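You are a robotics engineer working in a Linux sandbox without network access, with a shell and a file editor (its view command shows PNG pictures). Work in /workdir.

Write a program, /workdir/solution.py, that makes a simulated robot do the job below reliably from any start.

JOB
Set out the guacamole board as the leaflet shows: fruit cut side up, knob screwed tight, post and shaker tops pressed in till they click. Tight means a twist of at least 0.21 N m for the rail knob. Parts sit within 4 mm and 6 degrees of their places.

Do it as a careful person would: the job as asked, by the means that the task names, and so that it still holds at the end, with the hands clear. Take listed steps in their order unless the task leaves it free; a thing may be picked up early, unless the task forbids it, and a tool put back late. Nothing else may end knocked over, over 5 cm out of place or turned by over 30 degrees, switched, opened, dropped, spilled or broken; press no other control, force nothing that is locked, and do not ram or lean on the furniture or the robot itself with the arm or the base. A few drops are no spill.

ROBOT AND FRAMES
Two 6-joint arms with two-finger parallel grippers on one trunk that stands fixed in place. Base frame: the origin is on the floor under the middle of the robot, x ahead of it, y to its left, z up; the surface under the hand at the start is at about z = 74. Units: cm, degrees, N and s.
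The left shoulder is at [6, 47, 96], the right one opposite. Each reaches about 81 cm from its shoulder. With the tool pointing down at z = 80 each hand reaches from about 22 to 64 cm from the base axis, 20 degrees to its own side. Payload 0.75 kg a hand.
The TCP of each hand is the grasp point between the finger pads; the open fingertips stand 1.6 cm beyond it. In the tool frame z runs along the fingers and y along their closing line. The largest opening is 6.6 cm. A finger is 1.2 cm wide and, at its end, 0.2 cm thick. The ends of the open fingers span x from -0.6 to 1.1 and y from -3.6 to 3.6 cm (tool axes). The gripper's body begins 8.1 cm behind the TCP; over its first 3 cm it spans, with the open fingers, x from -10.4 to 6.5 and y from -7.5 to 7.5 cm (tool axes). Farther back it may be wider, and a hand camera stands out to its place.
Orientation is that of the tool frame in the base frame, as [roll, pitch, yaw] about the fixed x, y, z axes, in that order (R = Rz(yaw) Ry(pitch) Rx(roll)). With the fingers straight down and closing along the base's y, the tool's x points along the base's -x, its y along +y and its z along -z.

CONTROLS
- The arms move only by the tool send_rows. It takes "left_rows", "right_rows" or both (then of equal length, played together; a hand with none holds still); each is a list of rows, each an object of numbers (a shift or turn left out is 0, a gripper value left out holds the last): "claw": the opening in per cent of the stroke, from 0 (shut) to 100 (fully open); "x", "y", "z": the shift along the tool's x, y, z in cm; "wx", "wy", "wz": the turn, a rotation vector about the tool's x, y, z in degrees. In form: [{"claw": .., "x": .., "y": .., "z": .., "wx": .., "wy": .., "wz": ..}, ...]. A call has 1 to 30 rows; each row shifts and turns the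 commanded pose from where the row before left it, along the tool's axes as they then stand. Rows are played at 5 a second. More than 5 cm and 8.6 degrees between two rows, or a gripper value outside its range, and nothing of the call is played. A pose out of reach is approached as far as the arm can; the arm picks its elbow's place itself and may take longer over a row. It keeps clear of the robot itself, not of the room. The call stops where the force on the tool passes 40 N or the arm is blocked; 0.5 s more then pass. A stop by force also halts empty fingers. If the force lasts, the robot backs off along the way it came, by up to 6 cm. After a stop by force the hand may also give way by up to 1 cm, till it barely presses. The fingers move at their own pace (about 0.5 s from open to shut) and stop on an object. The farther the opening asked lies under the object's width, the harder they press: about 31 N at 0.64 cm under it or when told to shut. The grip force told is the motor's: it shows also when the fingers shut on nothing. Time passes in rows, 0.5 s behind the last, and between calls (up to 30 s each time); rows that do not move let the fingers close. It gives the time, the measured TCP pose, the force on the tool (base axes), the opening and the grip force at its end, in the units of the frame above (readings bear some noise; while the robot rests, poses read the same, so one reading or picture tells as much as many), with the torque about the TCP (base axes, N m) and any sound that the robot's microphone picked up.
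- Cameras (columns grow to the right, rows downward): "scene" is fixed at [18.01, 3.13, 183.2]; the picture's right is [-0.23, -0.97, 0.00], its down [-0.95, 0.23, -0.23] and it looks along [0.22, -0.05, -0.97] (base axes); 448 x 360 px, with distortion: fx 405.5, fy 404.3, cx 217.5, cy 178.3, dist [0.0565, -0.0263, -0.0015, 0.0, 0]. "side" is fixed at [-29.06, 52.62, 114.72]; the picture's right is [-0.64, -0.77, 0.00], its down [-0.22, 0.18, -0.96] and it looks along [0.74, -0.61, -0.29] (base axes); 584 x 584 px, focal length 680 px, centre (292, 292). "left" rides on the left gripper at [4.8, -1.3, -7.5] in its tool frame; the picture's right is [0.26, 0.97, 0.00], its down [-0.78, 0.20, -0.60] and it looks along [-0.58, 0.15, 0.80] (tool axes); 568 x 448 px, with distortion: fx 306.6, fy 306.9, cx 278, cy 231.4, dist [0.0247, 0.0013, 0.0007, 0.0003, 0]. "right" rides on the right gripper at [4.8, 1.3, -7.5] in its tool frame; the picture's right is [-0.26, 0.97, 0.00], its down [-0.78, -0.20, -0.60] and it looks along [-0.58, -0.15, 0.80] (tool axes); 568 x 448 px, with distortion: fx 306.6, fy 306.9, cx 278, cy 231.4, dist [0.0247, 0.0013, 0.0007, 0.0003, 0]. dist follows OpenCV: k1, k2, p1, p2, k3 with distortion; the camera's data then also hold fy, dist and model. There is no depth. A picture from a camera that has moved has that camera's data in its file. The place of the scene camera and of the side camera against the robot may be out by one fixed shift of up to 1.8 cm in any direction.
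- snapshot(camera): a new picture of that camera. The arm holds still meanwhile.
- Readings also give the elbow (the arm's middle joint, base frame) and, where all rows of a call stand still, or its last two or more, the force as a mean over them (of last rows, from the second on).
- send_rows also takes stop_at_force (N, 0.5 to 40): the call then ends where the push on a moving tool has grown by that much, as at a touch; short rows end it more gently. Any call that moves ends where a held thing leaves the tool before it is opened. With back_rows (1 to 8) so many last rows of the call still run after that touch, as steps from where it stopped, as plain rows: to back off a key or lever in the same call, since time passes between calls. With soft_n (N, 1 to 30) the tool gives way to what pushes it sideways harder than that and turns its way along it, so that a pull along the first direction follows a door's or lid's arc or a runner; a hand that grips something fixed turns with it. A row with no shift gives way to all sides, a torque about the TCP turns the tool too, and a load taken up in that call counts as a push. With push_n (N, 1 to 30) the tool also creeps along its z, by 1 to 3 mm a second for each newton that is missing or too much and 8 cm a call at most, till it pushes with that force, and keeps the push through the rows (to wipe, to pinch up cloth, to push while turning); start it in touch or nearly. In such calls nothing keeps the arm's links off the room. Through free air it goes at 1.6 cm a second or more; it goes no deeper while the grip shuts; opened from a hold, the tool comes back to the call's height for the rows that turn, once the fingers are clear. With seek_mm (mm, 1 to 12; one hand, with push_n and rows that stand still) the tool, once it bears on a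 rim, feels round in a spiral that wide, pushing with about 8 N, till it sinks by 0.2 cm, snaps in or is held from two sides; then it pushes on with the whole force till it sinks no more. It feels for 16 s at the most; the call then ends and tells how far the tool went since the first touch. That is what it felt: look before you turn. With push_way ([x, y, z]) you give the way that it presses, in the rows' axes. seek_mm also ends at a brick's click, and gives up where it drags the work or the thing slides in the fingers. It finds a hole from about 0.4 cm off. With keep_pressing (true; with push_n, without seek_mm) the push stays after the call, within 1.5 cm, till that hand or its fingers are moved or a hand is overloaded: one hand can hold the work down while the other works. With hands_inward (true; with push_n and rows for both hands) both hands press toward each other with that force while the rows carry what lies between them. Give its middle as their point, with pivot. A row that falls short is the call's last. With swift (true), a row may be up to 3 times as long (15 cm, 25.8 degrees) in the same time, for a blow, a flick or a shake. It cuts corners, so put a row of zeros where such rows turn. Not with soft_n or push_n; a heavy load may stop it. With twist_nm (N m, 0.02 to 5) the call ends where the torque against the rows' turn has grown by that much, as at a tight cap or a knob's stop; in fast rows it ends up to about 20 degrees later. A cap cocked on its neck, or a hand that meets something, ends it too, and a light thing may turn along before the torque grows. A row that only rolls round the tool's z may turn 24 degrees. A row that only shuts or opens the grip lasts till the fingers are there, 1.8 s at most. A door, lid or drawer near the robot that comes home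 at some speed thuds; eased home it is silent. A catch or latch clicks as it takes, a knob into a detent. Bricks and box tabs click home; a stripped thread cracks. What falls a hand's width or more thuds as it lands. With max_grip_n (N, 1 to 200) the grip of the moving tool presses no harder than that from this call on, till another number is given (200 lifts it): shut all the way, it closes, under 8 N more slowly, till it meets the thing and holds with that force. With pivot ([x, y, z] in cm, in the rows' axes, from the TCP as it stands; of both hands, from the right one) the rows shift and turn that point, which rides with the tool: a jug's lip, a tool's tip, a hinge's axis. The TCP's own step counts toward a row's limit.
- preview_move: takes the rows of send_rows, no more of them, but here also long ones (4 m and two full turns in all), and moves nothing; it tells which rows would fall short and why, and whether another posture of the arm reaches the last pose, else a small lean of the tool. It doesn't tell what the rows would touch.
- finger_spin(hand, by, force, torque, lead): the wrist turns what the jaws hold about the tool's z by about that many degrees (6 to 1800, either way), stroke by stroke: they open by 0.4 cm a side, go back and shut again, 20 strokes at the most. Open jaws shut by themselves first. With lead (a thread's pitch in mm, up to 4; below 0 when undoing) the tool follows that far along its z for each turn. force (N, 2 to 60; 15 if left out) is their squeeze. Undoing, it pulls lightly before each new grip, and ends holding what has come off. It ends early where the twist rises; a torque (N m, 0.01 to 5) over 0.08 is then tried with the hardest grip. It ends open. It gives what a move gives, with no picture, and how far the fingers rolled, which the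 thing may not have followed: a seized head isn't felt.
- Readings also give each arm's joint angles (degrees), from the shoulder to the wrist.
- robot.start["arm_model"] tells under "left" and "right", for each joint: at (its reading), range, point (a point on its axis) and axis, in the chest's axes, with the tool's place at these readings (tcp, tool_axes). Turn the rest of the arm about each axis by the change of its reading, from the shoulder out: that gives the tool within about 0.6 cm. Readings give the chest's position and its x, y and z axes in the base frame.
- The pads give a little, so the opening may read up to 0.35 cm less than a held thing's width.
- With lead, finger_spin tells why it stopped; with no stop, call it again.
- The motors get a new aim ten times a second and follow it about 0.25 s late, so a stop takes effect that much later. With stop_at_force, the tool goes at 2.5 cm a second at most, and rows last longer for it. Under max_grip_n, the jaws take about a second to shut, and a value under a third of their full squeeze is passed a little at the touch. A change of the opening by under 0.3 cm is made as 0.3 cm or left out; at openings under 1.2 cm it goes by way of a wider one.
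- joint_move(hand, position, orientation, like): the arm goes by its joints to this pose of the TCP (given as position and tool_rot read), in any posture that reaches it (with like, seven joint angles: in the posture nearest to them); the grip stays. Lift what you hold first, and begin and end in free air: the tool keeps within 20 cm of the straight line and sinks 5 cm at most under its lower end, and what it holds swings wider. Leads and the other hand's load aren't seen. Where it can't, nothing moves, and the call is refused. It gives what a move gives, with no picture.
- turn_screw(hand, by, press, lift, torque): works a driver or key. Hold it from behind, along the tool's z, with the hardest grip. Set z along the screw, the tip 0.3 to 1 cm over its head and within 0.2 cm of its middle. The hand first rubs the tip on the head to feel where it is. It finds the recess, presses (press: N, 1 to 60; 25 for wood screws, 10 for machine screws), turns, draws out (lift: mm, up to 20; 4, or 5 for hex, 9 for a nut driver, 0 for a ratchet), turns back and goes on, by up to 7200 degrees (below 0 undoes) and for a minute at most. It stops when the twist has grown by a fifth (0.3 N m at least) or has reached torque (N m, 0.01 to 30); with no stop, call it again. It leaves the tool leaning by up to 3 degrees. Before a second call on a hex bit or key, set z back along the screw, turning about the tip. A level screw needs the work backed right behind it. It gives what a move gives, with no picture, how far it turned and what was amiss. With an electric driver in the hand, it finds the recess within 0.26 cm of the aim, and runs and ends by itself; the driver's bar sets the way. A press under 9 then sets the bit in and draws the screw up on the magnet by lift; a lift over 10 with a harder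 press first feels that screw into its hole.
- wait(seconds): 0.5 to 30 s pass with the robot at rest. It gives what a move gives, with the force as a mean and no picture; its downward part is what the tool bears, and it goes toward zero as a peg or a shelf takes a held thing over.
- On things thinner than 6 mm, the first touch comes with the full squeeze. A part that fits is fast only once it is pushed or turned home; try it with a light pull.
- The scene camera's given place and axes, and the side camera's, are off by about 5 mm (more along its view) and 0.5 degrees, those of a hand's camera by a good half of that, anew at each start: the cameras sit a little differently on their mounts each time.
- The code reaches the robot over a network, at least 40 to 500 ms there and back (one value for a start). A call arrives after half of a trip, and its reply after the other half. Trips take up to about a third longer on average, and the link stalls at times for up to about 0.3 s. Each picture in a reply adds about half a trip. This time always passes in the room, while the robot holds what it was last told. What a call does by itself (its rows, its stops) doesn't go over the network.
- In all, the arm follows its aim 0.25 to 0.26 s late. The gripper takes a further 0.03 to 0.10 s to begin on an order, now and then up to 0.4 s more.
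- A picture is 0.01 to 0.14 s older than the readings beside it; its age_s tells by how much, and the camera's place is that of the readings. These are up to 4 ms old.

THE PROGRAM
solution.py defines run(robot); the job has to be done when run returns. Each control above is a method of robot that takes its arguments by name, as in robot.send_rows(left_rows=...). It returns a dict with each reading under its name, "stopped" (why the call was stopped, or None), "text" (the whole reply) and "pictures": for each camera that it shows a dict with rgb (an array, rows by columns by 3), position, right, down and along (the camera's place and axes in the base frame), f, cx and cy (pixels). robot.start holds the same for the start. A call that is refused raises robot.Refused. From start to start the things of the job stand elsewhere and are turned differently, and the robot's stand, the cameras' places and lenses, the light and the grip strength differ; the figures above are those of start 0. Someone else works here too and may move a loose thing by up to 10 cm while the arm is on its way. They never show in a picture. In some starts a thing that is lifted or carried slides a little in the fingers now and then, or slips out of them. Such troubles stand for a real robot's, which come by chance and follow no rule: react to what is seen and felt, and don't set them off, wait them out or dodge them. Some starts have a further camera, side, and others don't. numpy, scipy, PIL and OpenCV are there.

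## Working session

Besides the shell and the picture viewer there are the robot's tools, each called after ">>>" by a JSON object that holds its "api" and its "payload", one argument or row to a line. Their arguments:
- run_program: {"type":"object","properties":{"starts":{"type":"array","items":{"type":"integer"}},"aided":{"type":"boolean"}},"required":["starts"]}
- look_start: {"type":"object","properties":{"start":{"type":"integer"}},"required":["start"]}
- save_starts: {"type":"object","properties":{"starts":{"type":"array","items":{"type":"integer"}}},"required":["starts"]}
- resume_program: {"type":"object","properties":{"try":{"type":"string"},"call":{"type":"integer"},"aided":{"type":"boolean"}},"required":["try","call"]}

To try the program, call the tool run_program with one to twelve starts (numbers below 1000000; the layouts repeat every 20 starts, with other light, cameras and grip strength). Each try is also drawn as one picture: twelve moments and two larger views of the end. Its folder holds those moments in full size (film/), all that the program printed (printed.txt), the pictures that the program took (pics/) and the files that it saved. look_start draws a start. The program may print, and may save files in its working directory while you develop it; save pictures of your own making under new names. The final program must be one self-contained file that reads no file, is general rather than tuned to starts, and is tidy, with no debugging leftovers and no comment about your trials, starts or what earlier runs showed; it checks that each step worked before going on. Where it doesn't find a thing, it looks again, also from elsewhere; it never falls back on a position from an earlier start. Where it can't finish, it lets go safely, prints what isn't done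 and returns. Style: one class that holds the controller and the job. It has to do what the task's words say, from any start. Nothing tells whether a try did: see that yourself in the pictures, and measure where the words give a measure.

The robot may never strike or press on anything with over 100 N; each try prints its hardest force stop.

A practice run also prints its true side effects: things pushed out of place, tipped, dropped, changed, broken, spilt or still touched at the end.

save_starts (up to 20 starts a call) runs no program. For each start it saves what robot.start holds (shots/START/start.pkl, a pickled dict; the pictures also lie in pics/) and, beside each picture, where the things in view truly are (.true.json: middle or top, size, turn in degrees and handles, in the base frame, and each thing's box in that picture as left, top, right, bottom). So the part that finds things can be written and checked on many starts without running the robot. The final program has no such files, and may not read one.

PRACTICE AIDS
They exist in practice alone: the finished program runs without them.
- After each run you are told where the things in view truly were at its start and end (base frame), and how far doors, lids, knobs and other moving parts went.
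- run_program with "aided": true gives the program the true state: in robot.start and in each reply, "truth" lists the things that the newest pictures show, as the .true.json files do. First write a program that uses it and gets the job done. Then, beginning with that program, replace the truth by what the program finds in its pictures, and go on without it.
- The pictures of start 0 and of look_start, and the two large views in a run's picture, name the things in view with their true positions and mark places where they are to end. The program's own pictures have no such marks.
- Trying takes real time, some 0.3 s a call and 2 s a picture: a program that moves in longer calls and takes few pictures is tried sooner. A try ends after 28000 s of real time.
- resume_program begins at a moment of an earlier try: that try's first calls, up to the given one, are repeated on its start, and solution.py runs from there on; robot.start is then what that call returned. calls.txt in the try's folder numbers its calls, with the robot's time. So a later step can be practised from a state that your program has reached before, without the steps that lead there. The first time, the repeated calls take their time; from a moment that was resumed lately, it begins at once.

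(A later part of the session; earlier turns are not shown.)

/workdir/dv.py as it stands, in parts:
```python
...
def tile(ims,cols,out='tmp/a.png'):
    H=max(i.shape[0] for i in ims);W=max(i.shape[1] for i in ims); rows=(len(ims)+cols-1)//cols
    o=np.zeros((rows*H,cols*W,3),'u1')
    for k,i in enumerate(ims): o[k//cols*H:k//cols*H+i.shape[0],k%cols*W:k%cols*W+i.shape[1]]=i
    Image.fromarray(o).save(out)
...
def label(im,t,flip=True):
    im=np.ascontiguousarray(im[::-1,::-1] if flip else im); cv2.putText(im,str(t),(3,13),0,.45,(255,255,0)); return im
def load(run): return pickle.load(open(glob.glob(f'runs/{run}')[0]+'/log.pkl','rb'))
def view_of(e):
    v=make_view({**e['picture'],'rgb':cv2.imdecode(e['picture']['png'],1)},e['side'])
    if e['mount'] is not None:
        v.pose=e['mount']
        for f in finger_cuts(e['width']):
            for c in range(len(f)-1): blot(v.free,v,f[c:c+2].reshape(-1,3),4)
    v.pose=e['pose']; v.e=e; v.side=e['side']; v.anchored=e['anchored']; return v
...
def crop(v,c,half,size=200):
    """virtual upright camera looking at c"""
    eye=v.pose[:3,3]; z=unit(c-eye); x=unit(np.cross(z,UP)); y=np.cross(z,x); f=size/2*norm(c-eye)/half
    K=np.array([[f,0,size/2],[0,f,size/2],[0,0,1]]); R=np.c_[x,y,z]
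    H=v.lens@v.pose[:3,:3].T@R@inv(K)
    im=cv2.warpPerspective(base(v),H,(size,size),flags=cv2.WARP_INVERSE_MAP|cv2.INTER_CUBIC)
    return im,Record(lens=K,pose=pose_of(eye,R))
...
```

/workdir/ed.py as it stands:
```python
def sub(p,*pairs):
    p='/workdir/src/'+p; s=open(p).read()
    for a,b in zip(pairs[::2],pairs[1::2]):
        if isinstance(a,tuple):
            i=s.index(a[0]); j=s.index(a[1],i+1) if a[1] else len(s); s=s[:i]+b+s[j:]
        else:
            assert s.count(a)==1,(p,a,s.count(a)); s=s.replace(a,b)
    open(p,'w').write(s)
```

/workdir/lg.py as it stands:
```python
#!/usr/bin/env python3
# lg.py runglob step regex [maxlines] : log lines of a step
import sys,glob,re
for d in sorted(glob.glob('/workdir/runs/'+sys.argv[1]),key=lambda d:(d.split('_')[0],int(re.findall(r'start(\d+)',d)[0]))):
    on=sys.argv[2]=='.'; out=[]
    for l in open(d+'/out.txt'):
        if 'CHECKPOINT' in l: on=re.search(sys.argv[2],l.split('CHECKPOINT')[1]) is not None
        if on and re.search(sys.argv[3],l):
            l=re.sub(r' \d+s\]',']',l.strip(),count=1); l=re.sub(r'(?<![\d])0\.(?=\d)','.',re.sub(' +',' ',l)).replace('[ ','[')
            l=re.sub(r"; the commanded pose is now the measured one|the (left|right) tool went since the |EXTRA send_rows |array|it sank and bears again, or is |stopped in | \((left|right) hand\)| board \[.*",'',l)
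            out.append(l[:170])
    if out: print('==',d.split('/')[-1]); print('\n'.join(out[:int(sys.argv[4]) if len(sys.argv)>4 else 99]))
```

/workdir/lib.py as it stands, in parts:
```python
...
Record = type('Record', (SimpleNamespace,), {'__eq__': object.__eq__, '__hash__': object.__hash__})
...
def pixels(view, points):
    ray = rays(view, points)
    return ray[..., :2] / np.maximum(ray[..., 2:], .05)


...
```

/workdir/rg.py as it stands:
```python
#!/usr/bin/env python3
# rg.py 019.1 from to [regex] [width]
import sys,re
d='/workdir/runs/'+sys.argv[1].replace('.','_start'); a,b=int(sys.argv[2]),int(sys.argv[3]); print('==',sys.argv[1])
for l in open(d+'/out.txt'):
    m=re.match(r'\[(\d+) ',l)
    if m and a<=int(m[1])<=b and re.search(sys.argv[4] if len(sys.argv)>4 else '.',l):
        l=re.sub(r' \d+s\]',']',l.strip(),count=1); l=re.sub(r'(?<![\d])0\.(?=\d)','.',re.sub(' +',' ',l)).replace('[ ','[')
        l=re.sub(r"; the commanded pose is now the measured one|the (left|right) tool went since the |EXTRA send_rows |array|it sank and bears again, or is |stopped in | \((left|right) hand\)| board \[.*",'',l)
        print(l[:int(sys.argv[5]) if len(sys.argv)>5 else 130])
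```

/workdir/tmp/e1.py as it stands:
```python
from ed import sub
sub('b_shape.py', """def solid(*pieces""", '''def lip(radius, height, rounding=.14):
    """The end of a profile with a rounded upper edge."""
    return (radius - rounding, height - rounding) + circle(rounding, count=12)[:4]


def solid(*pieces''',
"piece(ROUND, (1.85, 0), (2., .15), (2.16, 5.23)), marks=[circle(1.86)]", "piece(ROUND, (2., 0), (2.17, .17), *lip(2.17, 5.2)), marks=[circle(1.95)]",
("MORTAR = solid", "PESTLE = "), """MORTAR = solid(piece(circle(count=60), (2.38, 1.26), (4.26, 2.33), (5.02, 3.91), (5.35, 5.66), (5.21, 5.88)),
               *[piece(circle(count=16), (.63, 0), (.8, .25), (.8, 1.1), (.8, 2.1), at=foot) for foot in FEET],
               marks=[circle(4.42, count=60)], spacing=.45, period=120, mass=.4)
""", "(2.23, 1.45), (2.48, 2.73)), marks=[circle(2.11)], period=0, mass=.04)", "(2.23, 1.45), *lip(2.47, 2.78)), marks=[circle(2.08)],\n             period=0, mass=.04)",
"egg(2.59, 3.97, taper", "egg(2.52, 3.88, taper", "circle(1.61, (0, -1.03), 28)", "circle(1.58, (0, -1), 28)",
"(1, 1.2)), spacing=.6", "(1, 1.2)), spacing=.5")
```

```bash
cd /workdir && grep 'search post' runs/020*/out.txt | cut -c10-120 | head -14; ./lg.py '020_start111' 'mortar' 'LEG|TRUTH|believed|refind|grip|line up|room|TROUBLE|plan|search|closed|DONE|SET|feet|glance \[|pick' 42 | cut -c1-130
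```

```text
start100/out.txt:[34 40s] search post [(0.62, 0.67), (0.62, 0.67), (0.62, 0.67)] [61.87 15.16 73.99]
start102/out.txt:[34 47s] search post [(0.62, 0.61), (0.23, 0.3), (0.15, 0.17)] [59.93 22.58 74.5 ]
start103/out.txt:[34 39s] search post [(0.38, 0.5), (0.31, 0.36), (0.27, 0.6)] [ 64.69 -31.86  73.34]
start103/out.txt:[54 98s] search post [(0.38, 0.54), (0.38, 0.53), (0.31, 0.33)] [ 53.14 -14.05  76.43]
start103/out.txt:[69 134s] search post [(0.37, 0.48), (0.32, 0.55), (0.32, 0.66)] [ 63.24 -31.59  75.15]
start105/out.txt:[34 44s] search post [(0.61, 0.71), (0.61, 0.71), (0.61, 0.71)] [55.91 19.12 74.55]
start106/out.txt:[34 48s] search post [(0.55, 0.42), (0.54, 0.42), (0.3, 0.66)] [66.29 24.62 73.93]
start107/out.txt:[34 42s] search post [(0.6, 0.76), (0.59, 0.76), (0.36, 0.59)] [67.66 20.75 73.92]
start108/out.txt:[34 47s] search post [(0.6, 0.56), (0.59, 0.55), (0.59, 0.56)] [63.2  17.69 74.  ]
start109/out.txt:[34 43s] search post [(0.54, 0.54), (0.54, 0.54), (0.54, 0.6)] [62.52 21.61 74.04]
start111/out.txt:[34 42s] search post [(0.63, 0.63), (0.63, 0.63), (0.25, 0.59)] [61.64 19.34 73.96]
start113/out.txt:[34 42s] search post [(0.63, 0.51), (0.63, 0.51), (0.23, 0.52)] [60.77 17.16 73.95]
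start116/out.txt:[34 55s] search post [(0.57, 0.68), (0.56, 0.68), (0.49, 0.67)] [62.27 17.1  73.86]
start119/out.txt:[34 40s] search post [(0.59, 0.48), (0.47, 0.5), (0.37, 0.39)] [66.7  19.   75.28]
== 020_start111
[361] glance []
[365] refind mortar [.47 .45 .48 .45] [-.45 -.94 .52 0. 0. -.77] like .21
[365] feet 0 6.39
[365] feet -56 [2. 5. 2. -2. -4. -1. 3. 1. -0. -1. 0. 3. 2. 3. 2. 3. 1. 2. 1. -1.]
[365] refind mortar [.25 .36 .26 .45] [.45 .95 -.57 -4.33 2.35 1.16] like .20
[365] feet 1 10.17
[365] feet -56 [6. 16. 6. -0. -7. -6. -2. -5. -6. -9. -7. -5. -4. -3. -2. 2. 0. 3. 6. 2.]
[365] TRUTH stone mortar [.56 44.84 .75] foot -2.65 yaw 65.00 tilt 6
[365] believed [.34 44.67 -2.2 ] -54.16 4.93
[365] plan mortar 7.06 2
[365] LEG mortar left True lean 24.21 [.77 1.29]
[367] refind mortar [.42 .75 .42 .75] [-.03 -.09 -0. -1.3 .65 -.07] like .83
[367] feet 0 .00
[367] pick miss [-.09 -.02 -4.74 -1.27 1.03 .33]
[369] refind mortar [.17 .06 .14 .1 ] [-.02 .23 .08 5.65 -2.95 .21] like .52
[369] TROUBLE the mortar is not seen where it was
[374] refind mortar [.15 .09 .16 .12] [1.17 1.92 .21 5.72 -2.82 2.69] like .56
[382] search mortar [(.39, .73), (.39, .7), (.38, .67)] [51.86 37.71 74.11]
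[386] refind mortar [.19 .18 .15 .1 ] [-.16 -.41 .15 0. 0. .09] like .24
[386] refind mortar [.2 .15 .17 .15] [.09 .13 -.02 0. 0. -3.04] like .56
[394] search mortar [(.42, .76), (.42, .77), (.41, .71)] [52.39 37.7 73.88]
[398] refind mortar [.22 .17 .15 .11] [-.27 -.15 -.01 0. 0. 4.86] like .17
[398] refind mortar [.19 .17 .21 .16] [1.72 1.19 -.03 0. 0. .74] like .80
[406] search mortar [(.45, .77), (.44, .75), (.43, .71)] [52.44 37.79 73.9 ]
[410] refind mortar [.21 .18 .2 .18] [-.37 -.35 .04 0. 0. 1. ] like .17
[410] refind mortar [.2 .16 .18 .16] [-.11 -.46 -.2 0. 0. -3.65] like .61
[418] search mortar [(.44, .76), (.44, .77), (.44, .73)] [52.38 37.78 74. ]
[422] refind mortar [.25 .22 .25 .22] [-.2 -.16 -.04 0. 0. -2.31] like .30
[422] refind mortar [.17 .13 .21 .18] [1.63 1.65 .02 0. 0. -5.94] like .78
[430] search mortar [(.44, .78), (.43, .74), (.43, .77)] [52.37 37.6 73.87]
[434] refind mortar [.27 .24 .25 .21] [-.31 -.21 .08 0. 0. 1.61] like .26
[434] refind mortar [.17 .15 .18 .19] [1.88 1.32 -.16 2.66 -.12 -2.7 ] like .84
[442] search mortar [(.44, .72), (.43, .74), (.42, .78)] [52.31 37.61 73.85]
[446] refind mortar [.23 .2 .23 .2 ] [-.22 -.09 .06 0. 0. 9.7 ] like .29
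[446] refind mortar [.18 .16 .23 .19] [1.77 .93 -.1 0. 0. 2.43] like .79
[454] search mortar [(.45, .74), (.43, .78), (.43, .77)] [52.41 37.78 74. ]
[458] refind mortar [.22 .19 .24 .18] [-.39 -.32 -.05 0. 0. .44] like .35
[458] refind mortar [.19 .14 .19 .16] [1.51 1.2 -.09 0. 0. -3.64] like .76
[466] search mortar [(.44, .74), (.43, .74), (.43, .78)] [52.4 37.86 74.02]
[466] DONE mortar False
[714] glance []
[718] refind mortar [.19 .14 .12 .08] [.01 .73 -.14 .07 -.15 1.72] like .03
```

```bash
cd /workdir && ./lg.py '020_start106' . 'DONE|TROUBLE|REVIEW\?|REVIEW.*False|plan pepper|search pepper' 60 | cut -c1-110 | paste -sd' ' | fold -w 4000; ./lg.py '020_start106' 'pepper' 'LEG|TRUTH|believed|plan|glance \[' 8
```

```text
== 020_start106 [34] search pepper pot [(.66, .57), (.65, .73), (.63, .7)] [75.62 -8.29 74.12] [89] DONE post True [133] DONE rail True [144] TROUBLE the knob slipped out of the fingers [359] DONE knob True [369] TROUBLE the onion cup slipped out of the fingers [378] DONE onion cup False [433] DONE tomato cup True [445] DONE post True [463] TROUBLE the cilantro cup is not seen where it was [484] TROUBLE the cilantro cup has turned too far in the fingers [519] DONE cilantro cup True [539] DONE chili cup True [549] DONE post True [581] DONE mortar True [600] DONE pestle True [621] DONE salt pot True [624] plan pepper pot 1000.00 7 [624] DONE pepper pot False [645] DONE shaker top True [663] DONE lime True [686] DONE lime True [709] DONE avocado True [730] DONE avocado True [813] TROUBLE the onion cup did not go in
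== 020_start106
[624] glance [('onion cup', .09)]
[624] TRUTH pepper pot [-.55 -30.8 .25] foot -1.85 yaw 158.00 tilt 0
[624] believed [21.72 -4.43 -2.24] -.72 .00
[624] plan pepper pot 1000.00 7
```

```bash
cd /workdir && ./rg.py 020.106 360 378 'LEG|TRUTH|believed|refind|grip|TROUBLE|plan|search|closed|EXTRA' 120; ./rg.py 020.106 745 900 'LEG|TRUTH|believed|grip|TROUBLE|plan|hole|stage|line up|heard' 100 | head -70; cat sv.py
```

```text
== 020.106
[362] TRUTH onion cup [5.11 -26.54 .75] foot -1.85 yaw -1.00 tilt 0
[362] believed [4.53 -26.67 -1.87] -3.64 .00
[362] plan onion cup 11.97 13
[362] LEG onion cup right False lean 5.00 [.09 .03]
[364] refind onion cup [.65 .66 .68 .66] [.1 -.08 -.17 0. 0. -.95] like .25
[366] refind onion cup [.67 .64 .67 .64] [-.07 .05 .04 0. 0. -1.31] like .37
[367] closed 4.27 32.70 [-.01 .04 -.05 .14 -.12 -1.01]
[368] {'row 10': 'the held thing left the tool'} ([-.04, .01, .01], [.0, .5, -.1])
[369] TROUBLE the onion cup slipped out of the fingers
[378] search onion cup [(.46, .33), (.46, .32), (.34, .26)] [57.2 -31.33 76.65]
[378] TRUTH onion cup [1.56 -24.75 .35] foot -2.05 yaw -67.00 tilt 90
[378] believed [2.52 -27.11 .3 ] 111.91 89.46
[378] plan onion cup 1000.00 174
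== 020.106
[748] TRUTH halved avocado [-8.08 11.17 .35] foot -1.05 yaw 180.00 tilt 0
[748] TRUTH halved avocado [-.77 11.22 .35] foot -1.05 yaw 179.00 tilt 0
[748] TRUTH halved lime [-8.31 -15.04 .35] foot -1.05 yaw 32.00 tilt 0
[748] TRUTH halved lime [-8.18 -8.84 .35] foot -1.05 yaw 62.00 tilt 0
[748] TRUTH stone pestle [1.57 -6.43 2.45] foot -1.05 yaw 168.00 tilt 0
[748] TRUTH stone mortar [-4.3 -.11 1.85] foot -1.05 yaw 240.00 tilt 0
[748] TRUTH chili cup [7.88 -10.96 2.55] foot -.05 yaw 143.00 tilt 0
[748] TRUTH cilantro cup [7.81 -4.76 2.55] foot -.05 yaw -61.00 tilt 0
[748] TRUTH tomato cup [7.7 4.75 2.55] foot -.05 yaw -10.00 tilt 0
[751] TRUTH onion cup [1.5 -24.74 .35] foot -1.85 yaw -2.00 tilt 90
[751] believed [2.98 -27.22 .29] 111.91 89.70
[751] plan onion cup 14.77 97
[751] LEG onion cup right False lean 80.00 [1.32 1.11]
[759] grip .79 .53 [.08 .15 -.07 .33 3.83 2.41]
[759] line up [.58 -.01 -.47 3.05 -3.7 0. ]
[761] grip .78 .56 [-.01 .01 .01 .02 -.26 .29]
[761] line up [-.09 -.01 -.23 -.52 .11 0. ]
[766] TRUTH onion cup [-17.94 3.16 -.15] foot -2.75 yaw 218.00 tilt 90
[766] TRUTH onion cup [-17.94 3.16 -.15] foot -2.75 yaw 218.00 tilt 90
[766] believed [-20.21 1.54 .1 ] 45.85 88.15
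[766] plan onion cup 12.23 97
[766] LEG onion cup left True lean -55.00 [2.5 4.74]
[776] grip .73 .78 [0. -.1 -0. .77 .05 .92]
[776] hole .81 120.12 [.03 0. -.1 ] .34 True
[776] TRUTH cup rail [7.8 -.05 2.85] foot 2.25 yaw 1.00 tilt 0
[776] line up [-.24 -.41 -.01 -1.11 1.31 -0. ]
[783] {'heard': 'pop'} ([.05, -.01, .04], [-6.1, 3.9, 5.8])
[783] stage 2.70 [.14 .11 3.38 4.54 -1.39 .29]
[784] grip .72 .78 [0. -.01 -.01 .16 -.05 .05]
[784] TRUTH onion cup [7.82 10.95 5.85] foot 3.05 yaw 55.00 tilt 175
[784] TRUTH cup rail [7.8 .05 2.85] foot 2.05 yaw 1.00 tilt 1
[786] grip .73 .79 [-0. .02 .01 -.02 .01 -.22]
[786] hole .86 125.18 [.02 .04 -.39] .46 True
[786] TRUTH cup rail [7.8 -.05 2.75] foot 2.15 yaw 1.00 tilt 0
[786] line up [-.32 -.34 -.23 -5.25 1.96 -0. ]
[788] grip .72 .79 [0. -.01 0. .19 .05 -0. ]
[788] hole .85 123.58 [.02 .03 -.35] .50 True
[788] TRUTH cup rail [7.8 -.05 2.75] foot 2.15 yaw 1.00 tilt 0
[788] line up [-.16 -.34 .11 -.67 .22 -0. ]
[795] stage 2.70 [.06 .1 3.31 4.01 .8 .08]
[796] grip .69 .79 [-.14 -.02 .05 .29 -.76 .16]
[796] TRUTH onion cup [7.82 10.95 5.85] foot 3.05 yaw 54.00 tilt 176
[796] TRUTH cup rail [7.8 .05 2.85] foot 1.95 yaw 1.00 tilt 1
[798] grip .73 .79 [-0. .01 .01 .02 .02 -.16]
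[798] hole .87 125.53 [-0. .04 -.4 ] .71 True
[798] TRUTH cup rail [7.8 -.05 2.75] foot 2.15 yaw 1.00 tilt 0
[798] line up [-.48 .01 -.21 -4.84 -.35 -0. ]
[800] grip .72 .79 [.01 0. 0. .06 .07 -.08]
[800] hole .82 108.47 [.01 .03 -.33] .66 True
[800] TRUTH cup rail [7.8 -.05 2.75] foot 2.15 yaw 1.00 tilt 0
[800] line up [-.09 -.28 .06 -.42 .08 -0. ]
[804] stage 2.70 [-.22 .28 3.12 2.52 .28 -.06]
[805] grip .69 .79 [.01 -.02 .02 .08 .16 .16]
[805] TRUTH onion cup [7.52 11.25 5.65] foot 2.95 yaw 54.00 tilt 178
[805] TRUTH cup rail [7.8 .05 2.85] foot 1.75 yaw 1.00 tilt 2
[807] grip .74 .79 [-.02 .01 -0. .01 -.16 -.18]
[807] hole .86 120.21 [.01 .1 -.22] 1.33 True
[807] TRUTH cup rail [7.8 .05 2.95] foot 1.95 yaw 2.00 tilt 2
[807] line up [-.08 -.66 -.17 -2.84 .36 -0. ]
[810] stage 2.70 [.02 .15 3.06 1.74 .75 .25]
[811] stage 1.50 [.54 -.3 2.89 .92 -.06 .29]
[812] grip .74 .78 [-.21 .01 -.36 .04 -5. -.21]
[812] TRUTH onion cup [8.22 10.84 5.45] foot 2.65 yaw 53.00 tilt 175
[812] TRUTH cup rail [7.81 .25 2.95] foot .95 yaw 3.00 tilt 5
[813] TROUBLE the onion cup did not go in
[817] grip .78 .78 [-.03 -.01 .04 .22 -.08 .06]
[817] line up [.44 -.33 -.25 -.81 -.12 0. ]
[830] TRUTH onion cup [-18.13 3.56 -.15] foot -2.35 yaw 217.00 tilt 90
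[830] believed [-20.33 2.09 .03] 44.80 90.19
# ./py sv.py cols scale run:call[r][z] ...   (views with believed models overlaid; z = zoom centre)
from dv import *
cols=int(sys.argv[1]); sc0=float(sys.argv[2]); ims=[]
for c in sys.argv[3:]:
    if ':' in c: run,c=c.split(':'); L=load(run.replace('.','_start'))
    raw='r' in c; zoom='z' in c; c=int(c.rstrip('rz')); sc=sc0*(2 if zoom else 1)
    e=min(L['views'],key=lambda e:abs(e['call']-c)); v=view_of(e); im=base(v,sc,.55)
    if not raw:
        j=offline(None,e['board'])
        for t,d in zip(j.things,e['things']): t.pose=d['pose']
        for t in j.known():
            if t.shape in (TRAY,LEAFLET): continue
            p,_=outline(t.shape,t.pose,v.pose[:3,3]); p=p[j.unhidden(t,p,v.pose[:3,3])]; uv=pixels(v,p); dots(im,uv[sample(v.free,uv,0)>0],sc)
        uv=pixels(v,outline(BOARD,e['board'],v.pose[:3,3])[0]); dots(im,uv[sample(j.mask_for(v),uv,0)>0],sc,(255,0,255))
    if zoom: H,W=im.shape[:2]; im=im[H//10:H//10+H//2,W//4:W//4+W//2]
    ims.append(label(im,f"{run}:{e['call']} {e['side']} {e['held']}",v.pose[2,1]>0))
tile(ims,cols)
```

```bash
cd /workdir && cat > cal/c9.py <<'E'
from dv import *
ims=[]
L=load('020_start106')
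def show(calls,name,half=4.5):
    for c in calls:
        e=min(L['views'],key=lambda e:abs(e['call']-c)); v=view_of(e); T=[t for t in e['truth'] if name in t['name']]
        if T: im,_=crop(v,np.array(T[0]['centre']),half,200); ims.append(label(im,f"{e['call']} {name} {T[0]['tilt']}",False))
show([372,374,376,754,756,766,770,829],'onion')
for name in ('onion','tomato','cilantro','chili','salt','pepper'):
    best=[(norm(e['pose'][:3,3]-t['centre']),e['call']) for e in L['views'] for t in e['truth'] or [] if name in t['name'] and e['call']<365 and not e['held'] and e['side']!='scene' and abs(pixels(Record(pose=e['pose'],lens=np.diag([1,1,1.])),np.array(t['centre']))-(0,-.2)).max()<.4]
    show([min(best)[1]],name)
L=load('020_start111'); show([367,369,372,374,377,379,381],'mortar',8)
tile(ims,7)
E
ulimit -v 3000000; ./py cal/c9.py; python - <<'E'
import pickle
L=pickle.load(open('/workdir/runs/020_start111/log.pkl','rb'))
for e in L['views']:
    if 362<e['call']<375: print(e['call'],[(t['centre'],t['yaw'],t['tilt']) for t in e['truth'] if 'mortar' in t['name']])
E
```

```text
363 [([51.7, 35.2, 77.1], -27.0, 6)]
365 [([51.7, 35.2, 77.1], -27.0, 6)]
367 [([51.7, 35.2, 77.1], -27.0, 6)]
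369 [([52.0, 36.7, 77.5], -29.0, 49)]
372 [([52.0, 36.6, 77.5], -29.0, 49)]
374 [([52.0, 36.6, 77.5], -29.0, 49)]
```

View /workdir/tmp/a.png

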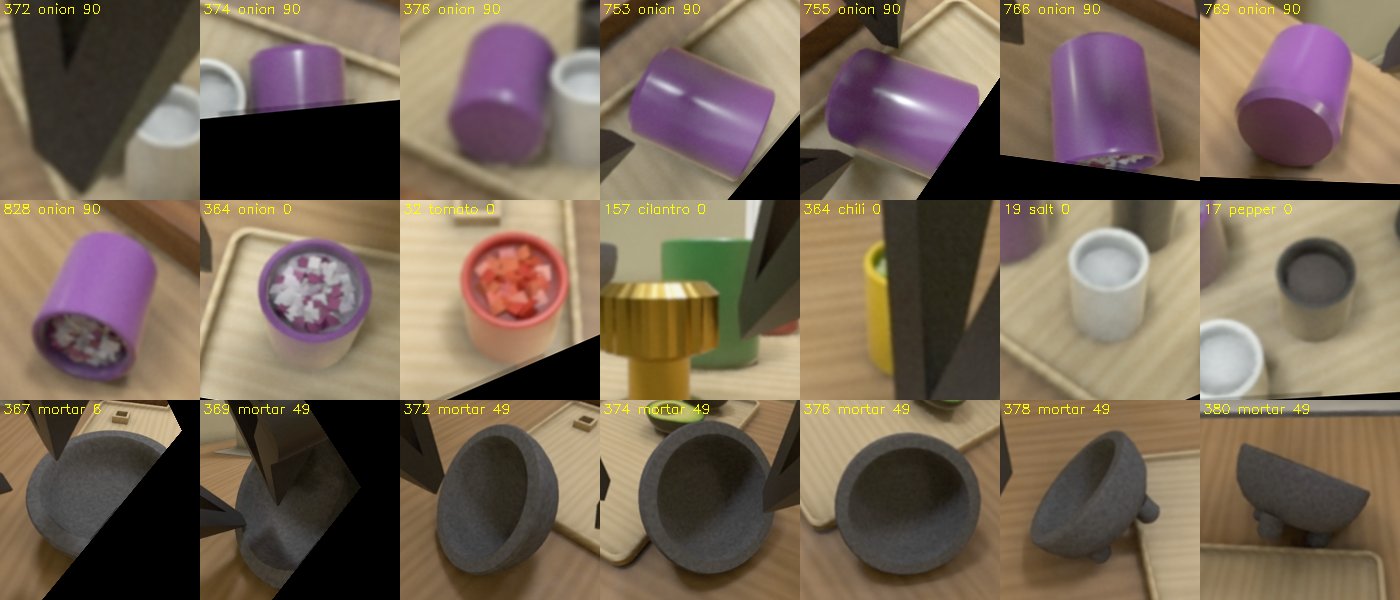

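```bash
cd /workdir && cat > cal/k1.py <<'E'
from dv import *
import re
R={}
for d in sorted(glob.glob('runs/'+sys.argv[1])):
    V={e['call']:e for e in load(d[5:])['views']}; n=0
    for l in open(d+'/out.txt'):
        if ' LEG ' in l: name=l.split('LEG ')[1].split()[0]; n=0
        m=re.match(r'\[(\d+) .*refind .*\] \[(.*)\] like',l)
        if m: ch=np.array(m[2].split(),float)
        m=re.match(r'\[(\d+) .*pick miss \[(.*)\]',l)
        if m:
            n+=1
            if n==2:
                e=V[int(m[1])]; T=e['pose']@inv(e['mount']); v=np.array(m[2].split(),float)
                R.setdefault(name,[]).append([v[:3]@T[:3,1],ch[:3]@T[:3,1],v[2],norm(v[:2])])
for k,v in R.items(): v=np.array(v); print(f'{k:9}',len(v),'mean',v.mean(0),'sd',v.std(0),'max',abs(v).max(0))
E
ulimit -v 3000000; ./py cal/k1.py '020*'; ./rg.py 020.105 583 588 'miss|view|travel|EXTRA'; ./py sv.py 2 1 020.105:585 587
```

```text
post      22 mean [-0.01  0.02  0.    0.17] sd [0.08 0.02 0.23 0.1 ] max [0.22 0.05 0.44 0.44]
rail      11 mean [-0.08  0.01  0.05  0.13] sd [0.11 0.03 0.09 0.1 ] max [0.3  0.09 0.25 0.3 ]
knob      12 mean [-0.    0.    0.01  0.15] sd [0.09 0.03 0.2  0.07] max [0.19 0.06 0.37 0.28]
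onion     20 mean [-0.07  0.01  0.03  0.37] sd [0.3  0.06 0.34 0.25] max [0.77 0.17 1.17 0.9 ]
tomato    12 mean [-0.04  0.01  0.01  0.27] sd [0.26 0.04 0.17 0.11] max [0.38 0.08 0.35 0.47]
cilantro  19 mean [-0.11 -0.01  0.04  0.18] sd [0.14 0.03 0.16 0.11] max [0.45 0.07 0.43 0.45]
chili     12 mean [-0.05  0.03  0.01  0.22] sd [0.14 0.04 0.27 0.09] max [0.22 0.11 0.59 0.32]
mortar    12 mean [ 0.01 -0.01  0.02  0.2 ] sd [0.08 0.03 0.11 0.09] max [0.16 0.07 0.2  0.4 ]
pestle    12 mean [ 0.04  0.01 -0.02  0.15] sd [0.12 0.03 0.11 0.09] max [0.34 0.07 0.26 0.35]
salt      14 mean [ 0.01 -0.   -0.01  0.18] sd [0.12 0.02 0.12 0.07] max [0.21 0.03 0.22 0.31]
pepper    12 mean [-0.03  0.01  0.01  0.18] sd [0.12 0.03 0.17 0.11] max [0.25 0.08 0.3  0.35]
shaker    23 mean [0.01 0.02 0.07 0.14] sd [0.1  0.03 0.11 0.1 ] max [0.21 0.1  0.33 0.41]
lime      24 mean [0.02 0.03 0.05 0.13] sd [0.09 0.03 0.11 0.08] max [0.19 0.11 0.29 0.41]
avocado   28 mean [-0.09  0.01 -0.13  0.24] sd [0.21 0.1  0.15 0.14] max [0.75 0.52 0.58 0.75]
== 020.105
[583] travel left [40.03 28.75 82.32] clear 80.96 rows 0 12 0 leeway 21.78
[585] view left True q .77 seen .84 sup 214.87 False
[585] pick miss [-.57 .16 -4.38 -.05 .28 1.59]
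[587] view left True q .78 seen .87 sup 97.20 False
[588] travel left [38.96 36.35 84.61] clear 80.71 rows 0 3 0 leeway 29.86
```

View /workdir/tmp/a.png

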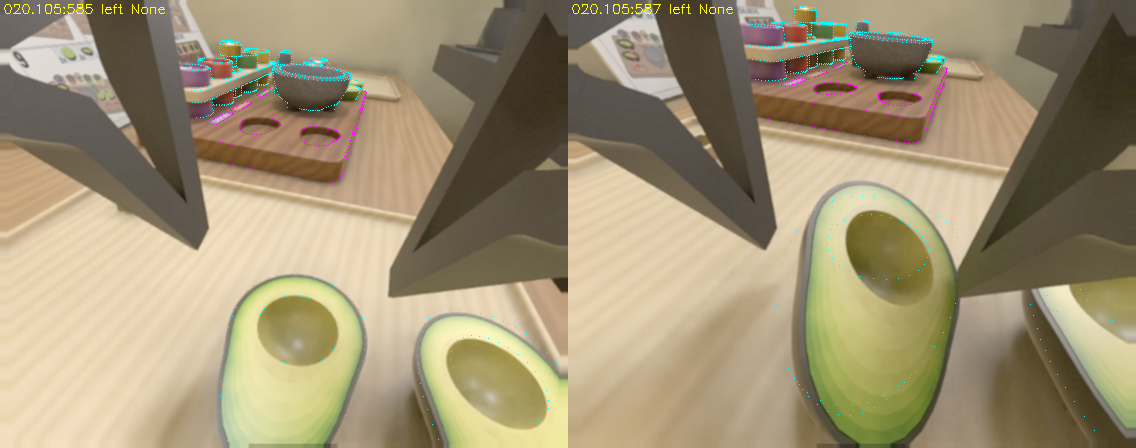

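```bash
cd /workdir && cat > st.py <<'E'
# per step: calls / legs / seat tries
import sys,glob,re
for d in sorted(glob.glob('runs/'+sys.argv[1]),key=lambda d:int(d.split('start')[1])):
    out=[]; cur=None
    for l in open(d+'/out.txt'):
        m=re.match(r'\[(\d+) ',l)
        if not m: continue
        c=int(m[1])
        if 'CHECKPOINT' in l or ' real ' in l:
            if cur: out.append(f"{cur[0][:3]}{c-cur[1]}"+(f"L{cur[2]}" if cur[2]>1 else '')+(f"T{cur[3]}" if cur[3]>1 else '')+'f'*cur[4]+'p'*min(cur[5],1))
            cur=[l.split('CHECKPOINT')[-1].strip(),c,0,0,0,0]
        elif cur:
            cur[2]+=' LEG ' in l; cur[3]+=('  down' in l or 'stage 2.7' in l); cur[4]+='first touch' in l; cur[5]+="'pop'" in l
    print(d.split('start')[1],' '.join(out))
E
python st.py '020*'; ./lg.py '020_start116' 'mortar' 'LEG|TRUTH|believed|feet|line up|TROUBLE|entered|down|  seen|touch' 44 | cut -c1-120
```

```text
100 pos39L2f rai30 kno23 scr132p oni26p pos10 tom21p pos10 cil32p pos9 chi22p pos11 mor60T4ffff pes23 sal23 pep19 sha23 sha25 lim23 lim23 avo23 avo24 rev18
102 pos37L2f rai38 kno19 scr182p oni58L2T2p pos9 tom26p pos9 cil38L2p pos11 chi31p pos11 mor31f pes21 sal23 pep19 sha22 sha25 lim23 lim21 avo42L2 avo20 rev18
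103 pos35L2 mor29 pes18 sal19 pep24f sha23 sha21 lim21 lim18 avo46L2 avo26 rev18 pos3 rev18 pos3 rev18
105 pos38L2 rai24 kno20fp scr132p oni22p pos14 tom21 cil33L2p pos9 chi21p pos9 mor31f pes24 sal40L2 pep23 sha20 sha23f lim19 lim23 avo12 avo53L2 rev18 avo3 rev18 avo3 rev18
106 pos55L3 rai44T2 kno41L2fp scr185p oni19 tom55T4p pos12 cil74L4p chi20p pos10 mor32f pes19f sal21 pep3 sha21 lim18 lim23 avo23 avo21 rev18 oni152L5T6p
107 pos21f rai32 kno18p scr161p oni44L2p pos9 tom43T3 cil39L2 chi23p pos10 mor28f pes21f sal35L2 pep40L2 sha21 sha21 lim18 lim25 avo63L2T2 avo24 rev18
108 pos39L2f rai25f kno24fp scr122p oni30p pos9 tom26p pos11 cil32T2p pos10 chi21p pos10 mor28 pes19 sal23 pep20 sha24 sha25 lim23 lim24 avo25 avo19 rev18
109 pos36L2f rai28 kno19 scr132p oni26p pos9 tom20p pos9 cil37L2p pos10 chi23p pos10 mor29 pes17 sal17 pep21 sha21 sha23 lim21 lim22 avo22 avo23 rev18
111 pos36L2f rai28 kno20 scr122p oni26p pos8 tom22 cil21p pos10 chi22p pos9 mor108 pes62 sal18 pep19 sha21 sha22 lim19 lim22 avo22 avo22 rev18 mor159 rev18 mor12
113 pos35L2f rai25f kno17p scr132p oni31p pos10 tom24p pos10 cil50T4p pos10 chi72L2p pos9 mor26 pes22 sal17 pep22 sha26 sha21 lim17 lim19 avo21 avo22 rev18
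116 pos33L2 rai21 kno20p scr132p oni36L2p pos9 tom35T2 cil38L2 chi40T2 pos10 mor112L2T5fffff pes22 sal20 pep19 sha27f sha24f lim19 lim20 avo23 avo24 rev18
119 pos48L2f rai29f kno23fp scr162p oni48L2p pos14 tom39L2p cil39L2p pos9 chi21p pos10 mor59T3ff pes22 sal22 pep23 sha25 sha19 lim17 lim21 avo21 avo47L2 rev23
== 020_start116
[415] feet -1 9.17
[415] feet 28 [-1. -3. -3. -3. -3. -1. 1. 1. 0. 0. -0. -1. 3. 4. 7. 8. 4. -2. -3. -1.]
[415] feet 1 9.90
[415] feet 28 [-4. -7. -8. -9. -8. -5. -1. -3. -4. -4. -7. -7. -1. 3. 12. 18. 11. -0. -8. -6.]
[415] TRUTH stone mortar [3.29 38.48 1.05] foot -1.85 yaw 33.00 tilt 0
[415] believed [3.14 38.45 -2.12] 30.54 .00
[415] LEG mortar left True lean 24.21 [.82 1.12]
[417] feet 0 .00
[419] feet 0 -.63
[423] feet 0 -.70
[423] line up [1.08 -.47 .49 -3.68 -2.24 .47]
[425] feet 0 -.70
[425] line up [.15 -.2 .17 -.18 -.43 .1 ]
[427] entered [0. .06 1.05 .5 .84 .13]
[428] {'first touch': [-.42, .15, -1.08], 'row 2': 'held from two sides'} ([.05, -.14, .08], [.3, -.2, .7])
[429] down [-.14 .08 .15 -1.22 -2.85 -.31]
[430] feet 0 .00
[430] seen [-.61 -.03 .18 -2.04 .62 -.48]
[430] TRUTH stone mortar [-4.21 .11 1.95] foot -1.15 yaw 122.00 tilt 3
[432] feet 0 -.80
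[432] line up [.75 -.3 .71 1.39 -1.51 .39]
[434] feet 0 -.80
[434] line up [.42 -.03 .85 -.62 -.52 .05]
[442] entered [.02 -.24 1.01 .27 .22 -.48]
[443] {'first touch': [-.44, .13, -.26]} ([-.13, .14, -.01], [-.4, 3.1, 3.0])
[444] down [-.01 -.18 .84 .02 .12 3.8 ]
[445] feet 0 -.90
[445] seen [-.09 -.39 1. -3.12 2.91 3.76]
[445] TRUTH stone mortar [-3.7 -.16 2.85] foot -.55 yaw 128.00 tilt 4
[447] feet 0 -.83
[447] line up [.51 .06 .66 .35 -2.9 -3.94]
[449] feet 0 -.83
[449] line up [.39 -.07 .12 -.69 -.18 .35]
[453] entered [.28 -.18 1.06 .15 -.14 -.27]
[454] {'first touch': [-1.0, .38, -.23]} ([-.3, -.23, .06], [8.5, -8.3, 2.6])
[455] down [-.3 .08 .96 -.82 -.57 3.75]
[456] feet 0 -.90
[456] seen [-.14 -.04 1.14 -3.39 -.45 3.85]
[456] TRUTH stone mortar [-4.01 .22 2.95] foot -.35 yaw 130.00 tilt 4
[458] feet 2 -.89
[458] line up [.25 -.32 .62 1.13 -.33 -4.17]
[460] feet 1 -.86
[460] line up [.45 .11 .02 -.41 -.02 .28]
[467] entered [-.25 -.29 .95 -.01 .35 .28]
```

```bash
cd /workdir && ulimit -v 3000000; ./py cal/e1.py '020*'; for s in 100 119; do ./lg.py "020_start$s" 'mortar' 'LEG|TRUTH|believed|TROUBLE|entered|down|  seen|touch' 22 | cut -c1-75 | paste -sd' '; done; ./lg.py "020*" 'mortar' 'TRUTH|believed' 3 | cut -c1-75 | grep -o '==.*\|yaw [-0-9]*\|\] [-0-9.]* [0-9.]*$' | paste -sd' '
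```

```text
post          11 mean [0.01 0.01 0.   0.49] sd [0.06 0.05 0.06 0.46] max [0.11 0.1  0.1  1.54]
rail          22 mean [-0.02  0.02 -0.01  0.01] sd [0.05 0.05 0.03 0.32] max [0.15 0.13 0.06 0.7 ]
tomato cup    14 mean [ 0.04  0.01 -0.    0.19] sd [0.06 0.07 0.04 0.78] max [0.14 0.11 0.08 1.51]
cilantro cup  13 mean [-0.04 -0.01  0.05  0.55] sd [0.05 0.05 0.04 0.53] max [0.12 0.09 0.11 1.57]
chili cup     12 mean [ 0.04 -0.02  0.05  0.44] sd [0.04 0.06 0.07 0.53] max [0.11 0.12 0.2  1.37]
mortar        17 mean [-0.18 -0.07  0.14 -0.61] sd [0.18 0.15 0.15 1.56] max [0.51 0.35 0.63 6.61]
pestle        12 mean [-0.02  0.04  0.04 -0.32] sd [0.05 0.04 0.03 0.59] max [0.1  0.11 0.09 1.03]
salt pot      13 mean [ 0.05 -0.01  0.03  0.02] sd [0.08 0.04 0.08 1.5 ] max [0.17 0.09 0.16 3.98]
pepper pot    11 mean [ 0.05 -0.03  0.02  0.55] sd [0.06 0.04 0.08 0.29] max [0.16 0.08 0.22 1.23]
lime          23 mean [-0.05  0.01  0.1   1.16] sd [0.08 0.06 0.06 1.03] max [0.23 0.09 0.2  3.59]
avocado       23 mean [-0.06 -0.02  0.06  0.7 ] sd [0.13 0.09 0.08 1.23] max [0.35 0.24 0.2  3.41]
knob          3 mean [0.   0.04 0.03 0.66] sd [0.03 0.04 0.02 0.34] max [0.05 0.09 0.05 0.97]
onion cup     5 mean [ -0.05  -0.     0.04 -69.47] sd [ 0.09  0.09  0.04 84.44] max [  0.19   0.12   0.08 176.28]
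== 020_start100 [406] TRUTH stone mortar [5.45 39.53 .95] foot -2.75 yaw -53.00 tilt 6 [406] believed [5.13 39.64 -1.95] -51.89 6.11 [406] LEG mortar left True lean 24.21 [.59 1.16] [419] entered [.06 -.07 1.19 .75 .89 .49] [420] {'first touch': [.05, -.05, -.21]} ([-.23, -.12, -.06], [1.7, -3.7, 5 [421] down [.3 -.08 1.01 .35 .58 2.64] [422] seen [.6 -.36 1.38 -4.23 -.36 2.55] [422] TRUTH stone mortar [-3.1 -.11 3.05] foot -.45 yaw 4.00 tilt 5 [433] entered [0. -.07 1.29 -.84 1.98 .8 ] [434] {'first touch': [-.02, -.02, -.06]} ([-.19, -.02, .08], [3.2, -5.2, 4 [435] down [-.05 -.09 1.27 -1.24 1.77 1.01] [436] seen [.15 -.12 1.28 -1.62 1.01 1.02] [436] TRUTH stone mortar [-3.5 .07 2.95] foot -.15 yaw 3.00 tilt 2 [441] entered [.24 .06 1.23 .2 .85 .11] [442] {'first touch': [-.14, .14, -.07]} ([-.03, .19, .08], [1.9, -1.1, 7.1 [443] down [.19 .23 1.2 -.02 .37 .89] [444] seen [.25 .06 1.29 -1.88 .81 .89] [444] TRUTH stone mortar [-3.41 .18 2.95] foot -.25 yaw 4.00 tilt 2 [453] entered [-.52 -.06 .91 -.58 3.01 .77] [454] {'first touch': [-.37, .54, -.93], 'row 2': 'held from two sides'} ([ [455] down [-.79 .3 .17 -1.46 1.69 .29] [456] seen [-.43 -.07 .39 -6.28 -2.01 .42]
== 020_start119 [483] TRUTH stone mortar [8.99 40.53 1.05] foot -1.85 yaw 215.00 tilt 0 [483] believed [8.87 40.71 -1.93] -25.68 .00 [483] LEG mortar left True lean 38.59 [1.62 2.54] [500] entered [-.26 -.36 1.4 -1.02 4.04 3.17] [501] {'left hand out of reach, approached as far as the arm can': 'row 2 ( [502] down [-.03 -.91 1. -2.14 1.42 .83] [503] seen [.12 -.75 1.01 .14 -.7 2.86] [503] TRUTH stone mortar [-4.16 -.85 2.95] foot -.05 yaw 241.00 tilt 0 [515] entered [-.38 -.14 .81 -2.03 2.65 2.5 ] [516] {'first touch': [.3, -.29, -.16]} ([.18, -.21, -.16], [2.2, -6.0, 3.4 [517] down [-.21 -.2 .69 -2.21 1.94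 5.54] [518] seen [-.22 .22 .97 1.29 -.18 7.57] [518] TRUTH stone mortar [-4.4 .07 2.85] foot -.25 yaw 245.00 tilt 1 [530] entered [-.06 .08 .16 -1.48 2.98 3.7 ] [531] down [-.06 .05 .11 -1.57 2.95 3.69] [532] seen [-.16 .01 .13 -1.96 2.47 3.7 ] [532] TRUTH stone mortar [-4.2 .16 2.05] foot -1.15 yaw 240.00 tilt 3 [535] TRUTH stone mortar [-4.3 .06 1.85] foot -1.05 yaw 240.00 tilt 0
== 020_start100 yaw -53 ] -51.89 6.11 yaw 4 == 020_start102 yaw 181 ] -59.26 5.83 yaw 122 == 020_start103 yaw 1 ] 1.41 .00 yaw 241 == 020_start105 yaw -16 ] -15.14 .00 yaw  == 020_start106 yaw 26 ] 24.75 5.94 yaw 240 == 020_start107 yaw 10 ] 12.79 .00 yaw 1 == 020_start108 yaw 99 ] -20.11 .00 yaw 120 == 020_start109 yaw 203 ] -40.70 6.51 yaw 120 == 020_start111 yaw 65 ] -54.16 4.93 == 020_start113 yaw 260 ] 19.93 .00 yaw 1 == 020_start116 yaw 33 ] 30.54 .00 yaw 122 == 020_start119 yaw 215 ] -25.68 .00 yaw 241
```

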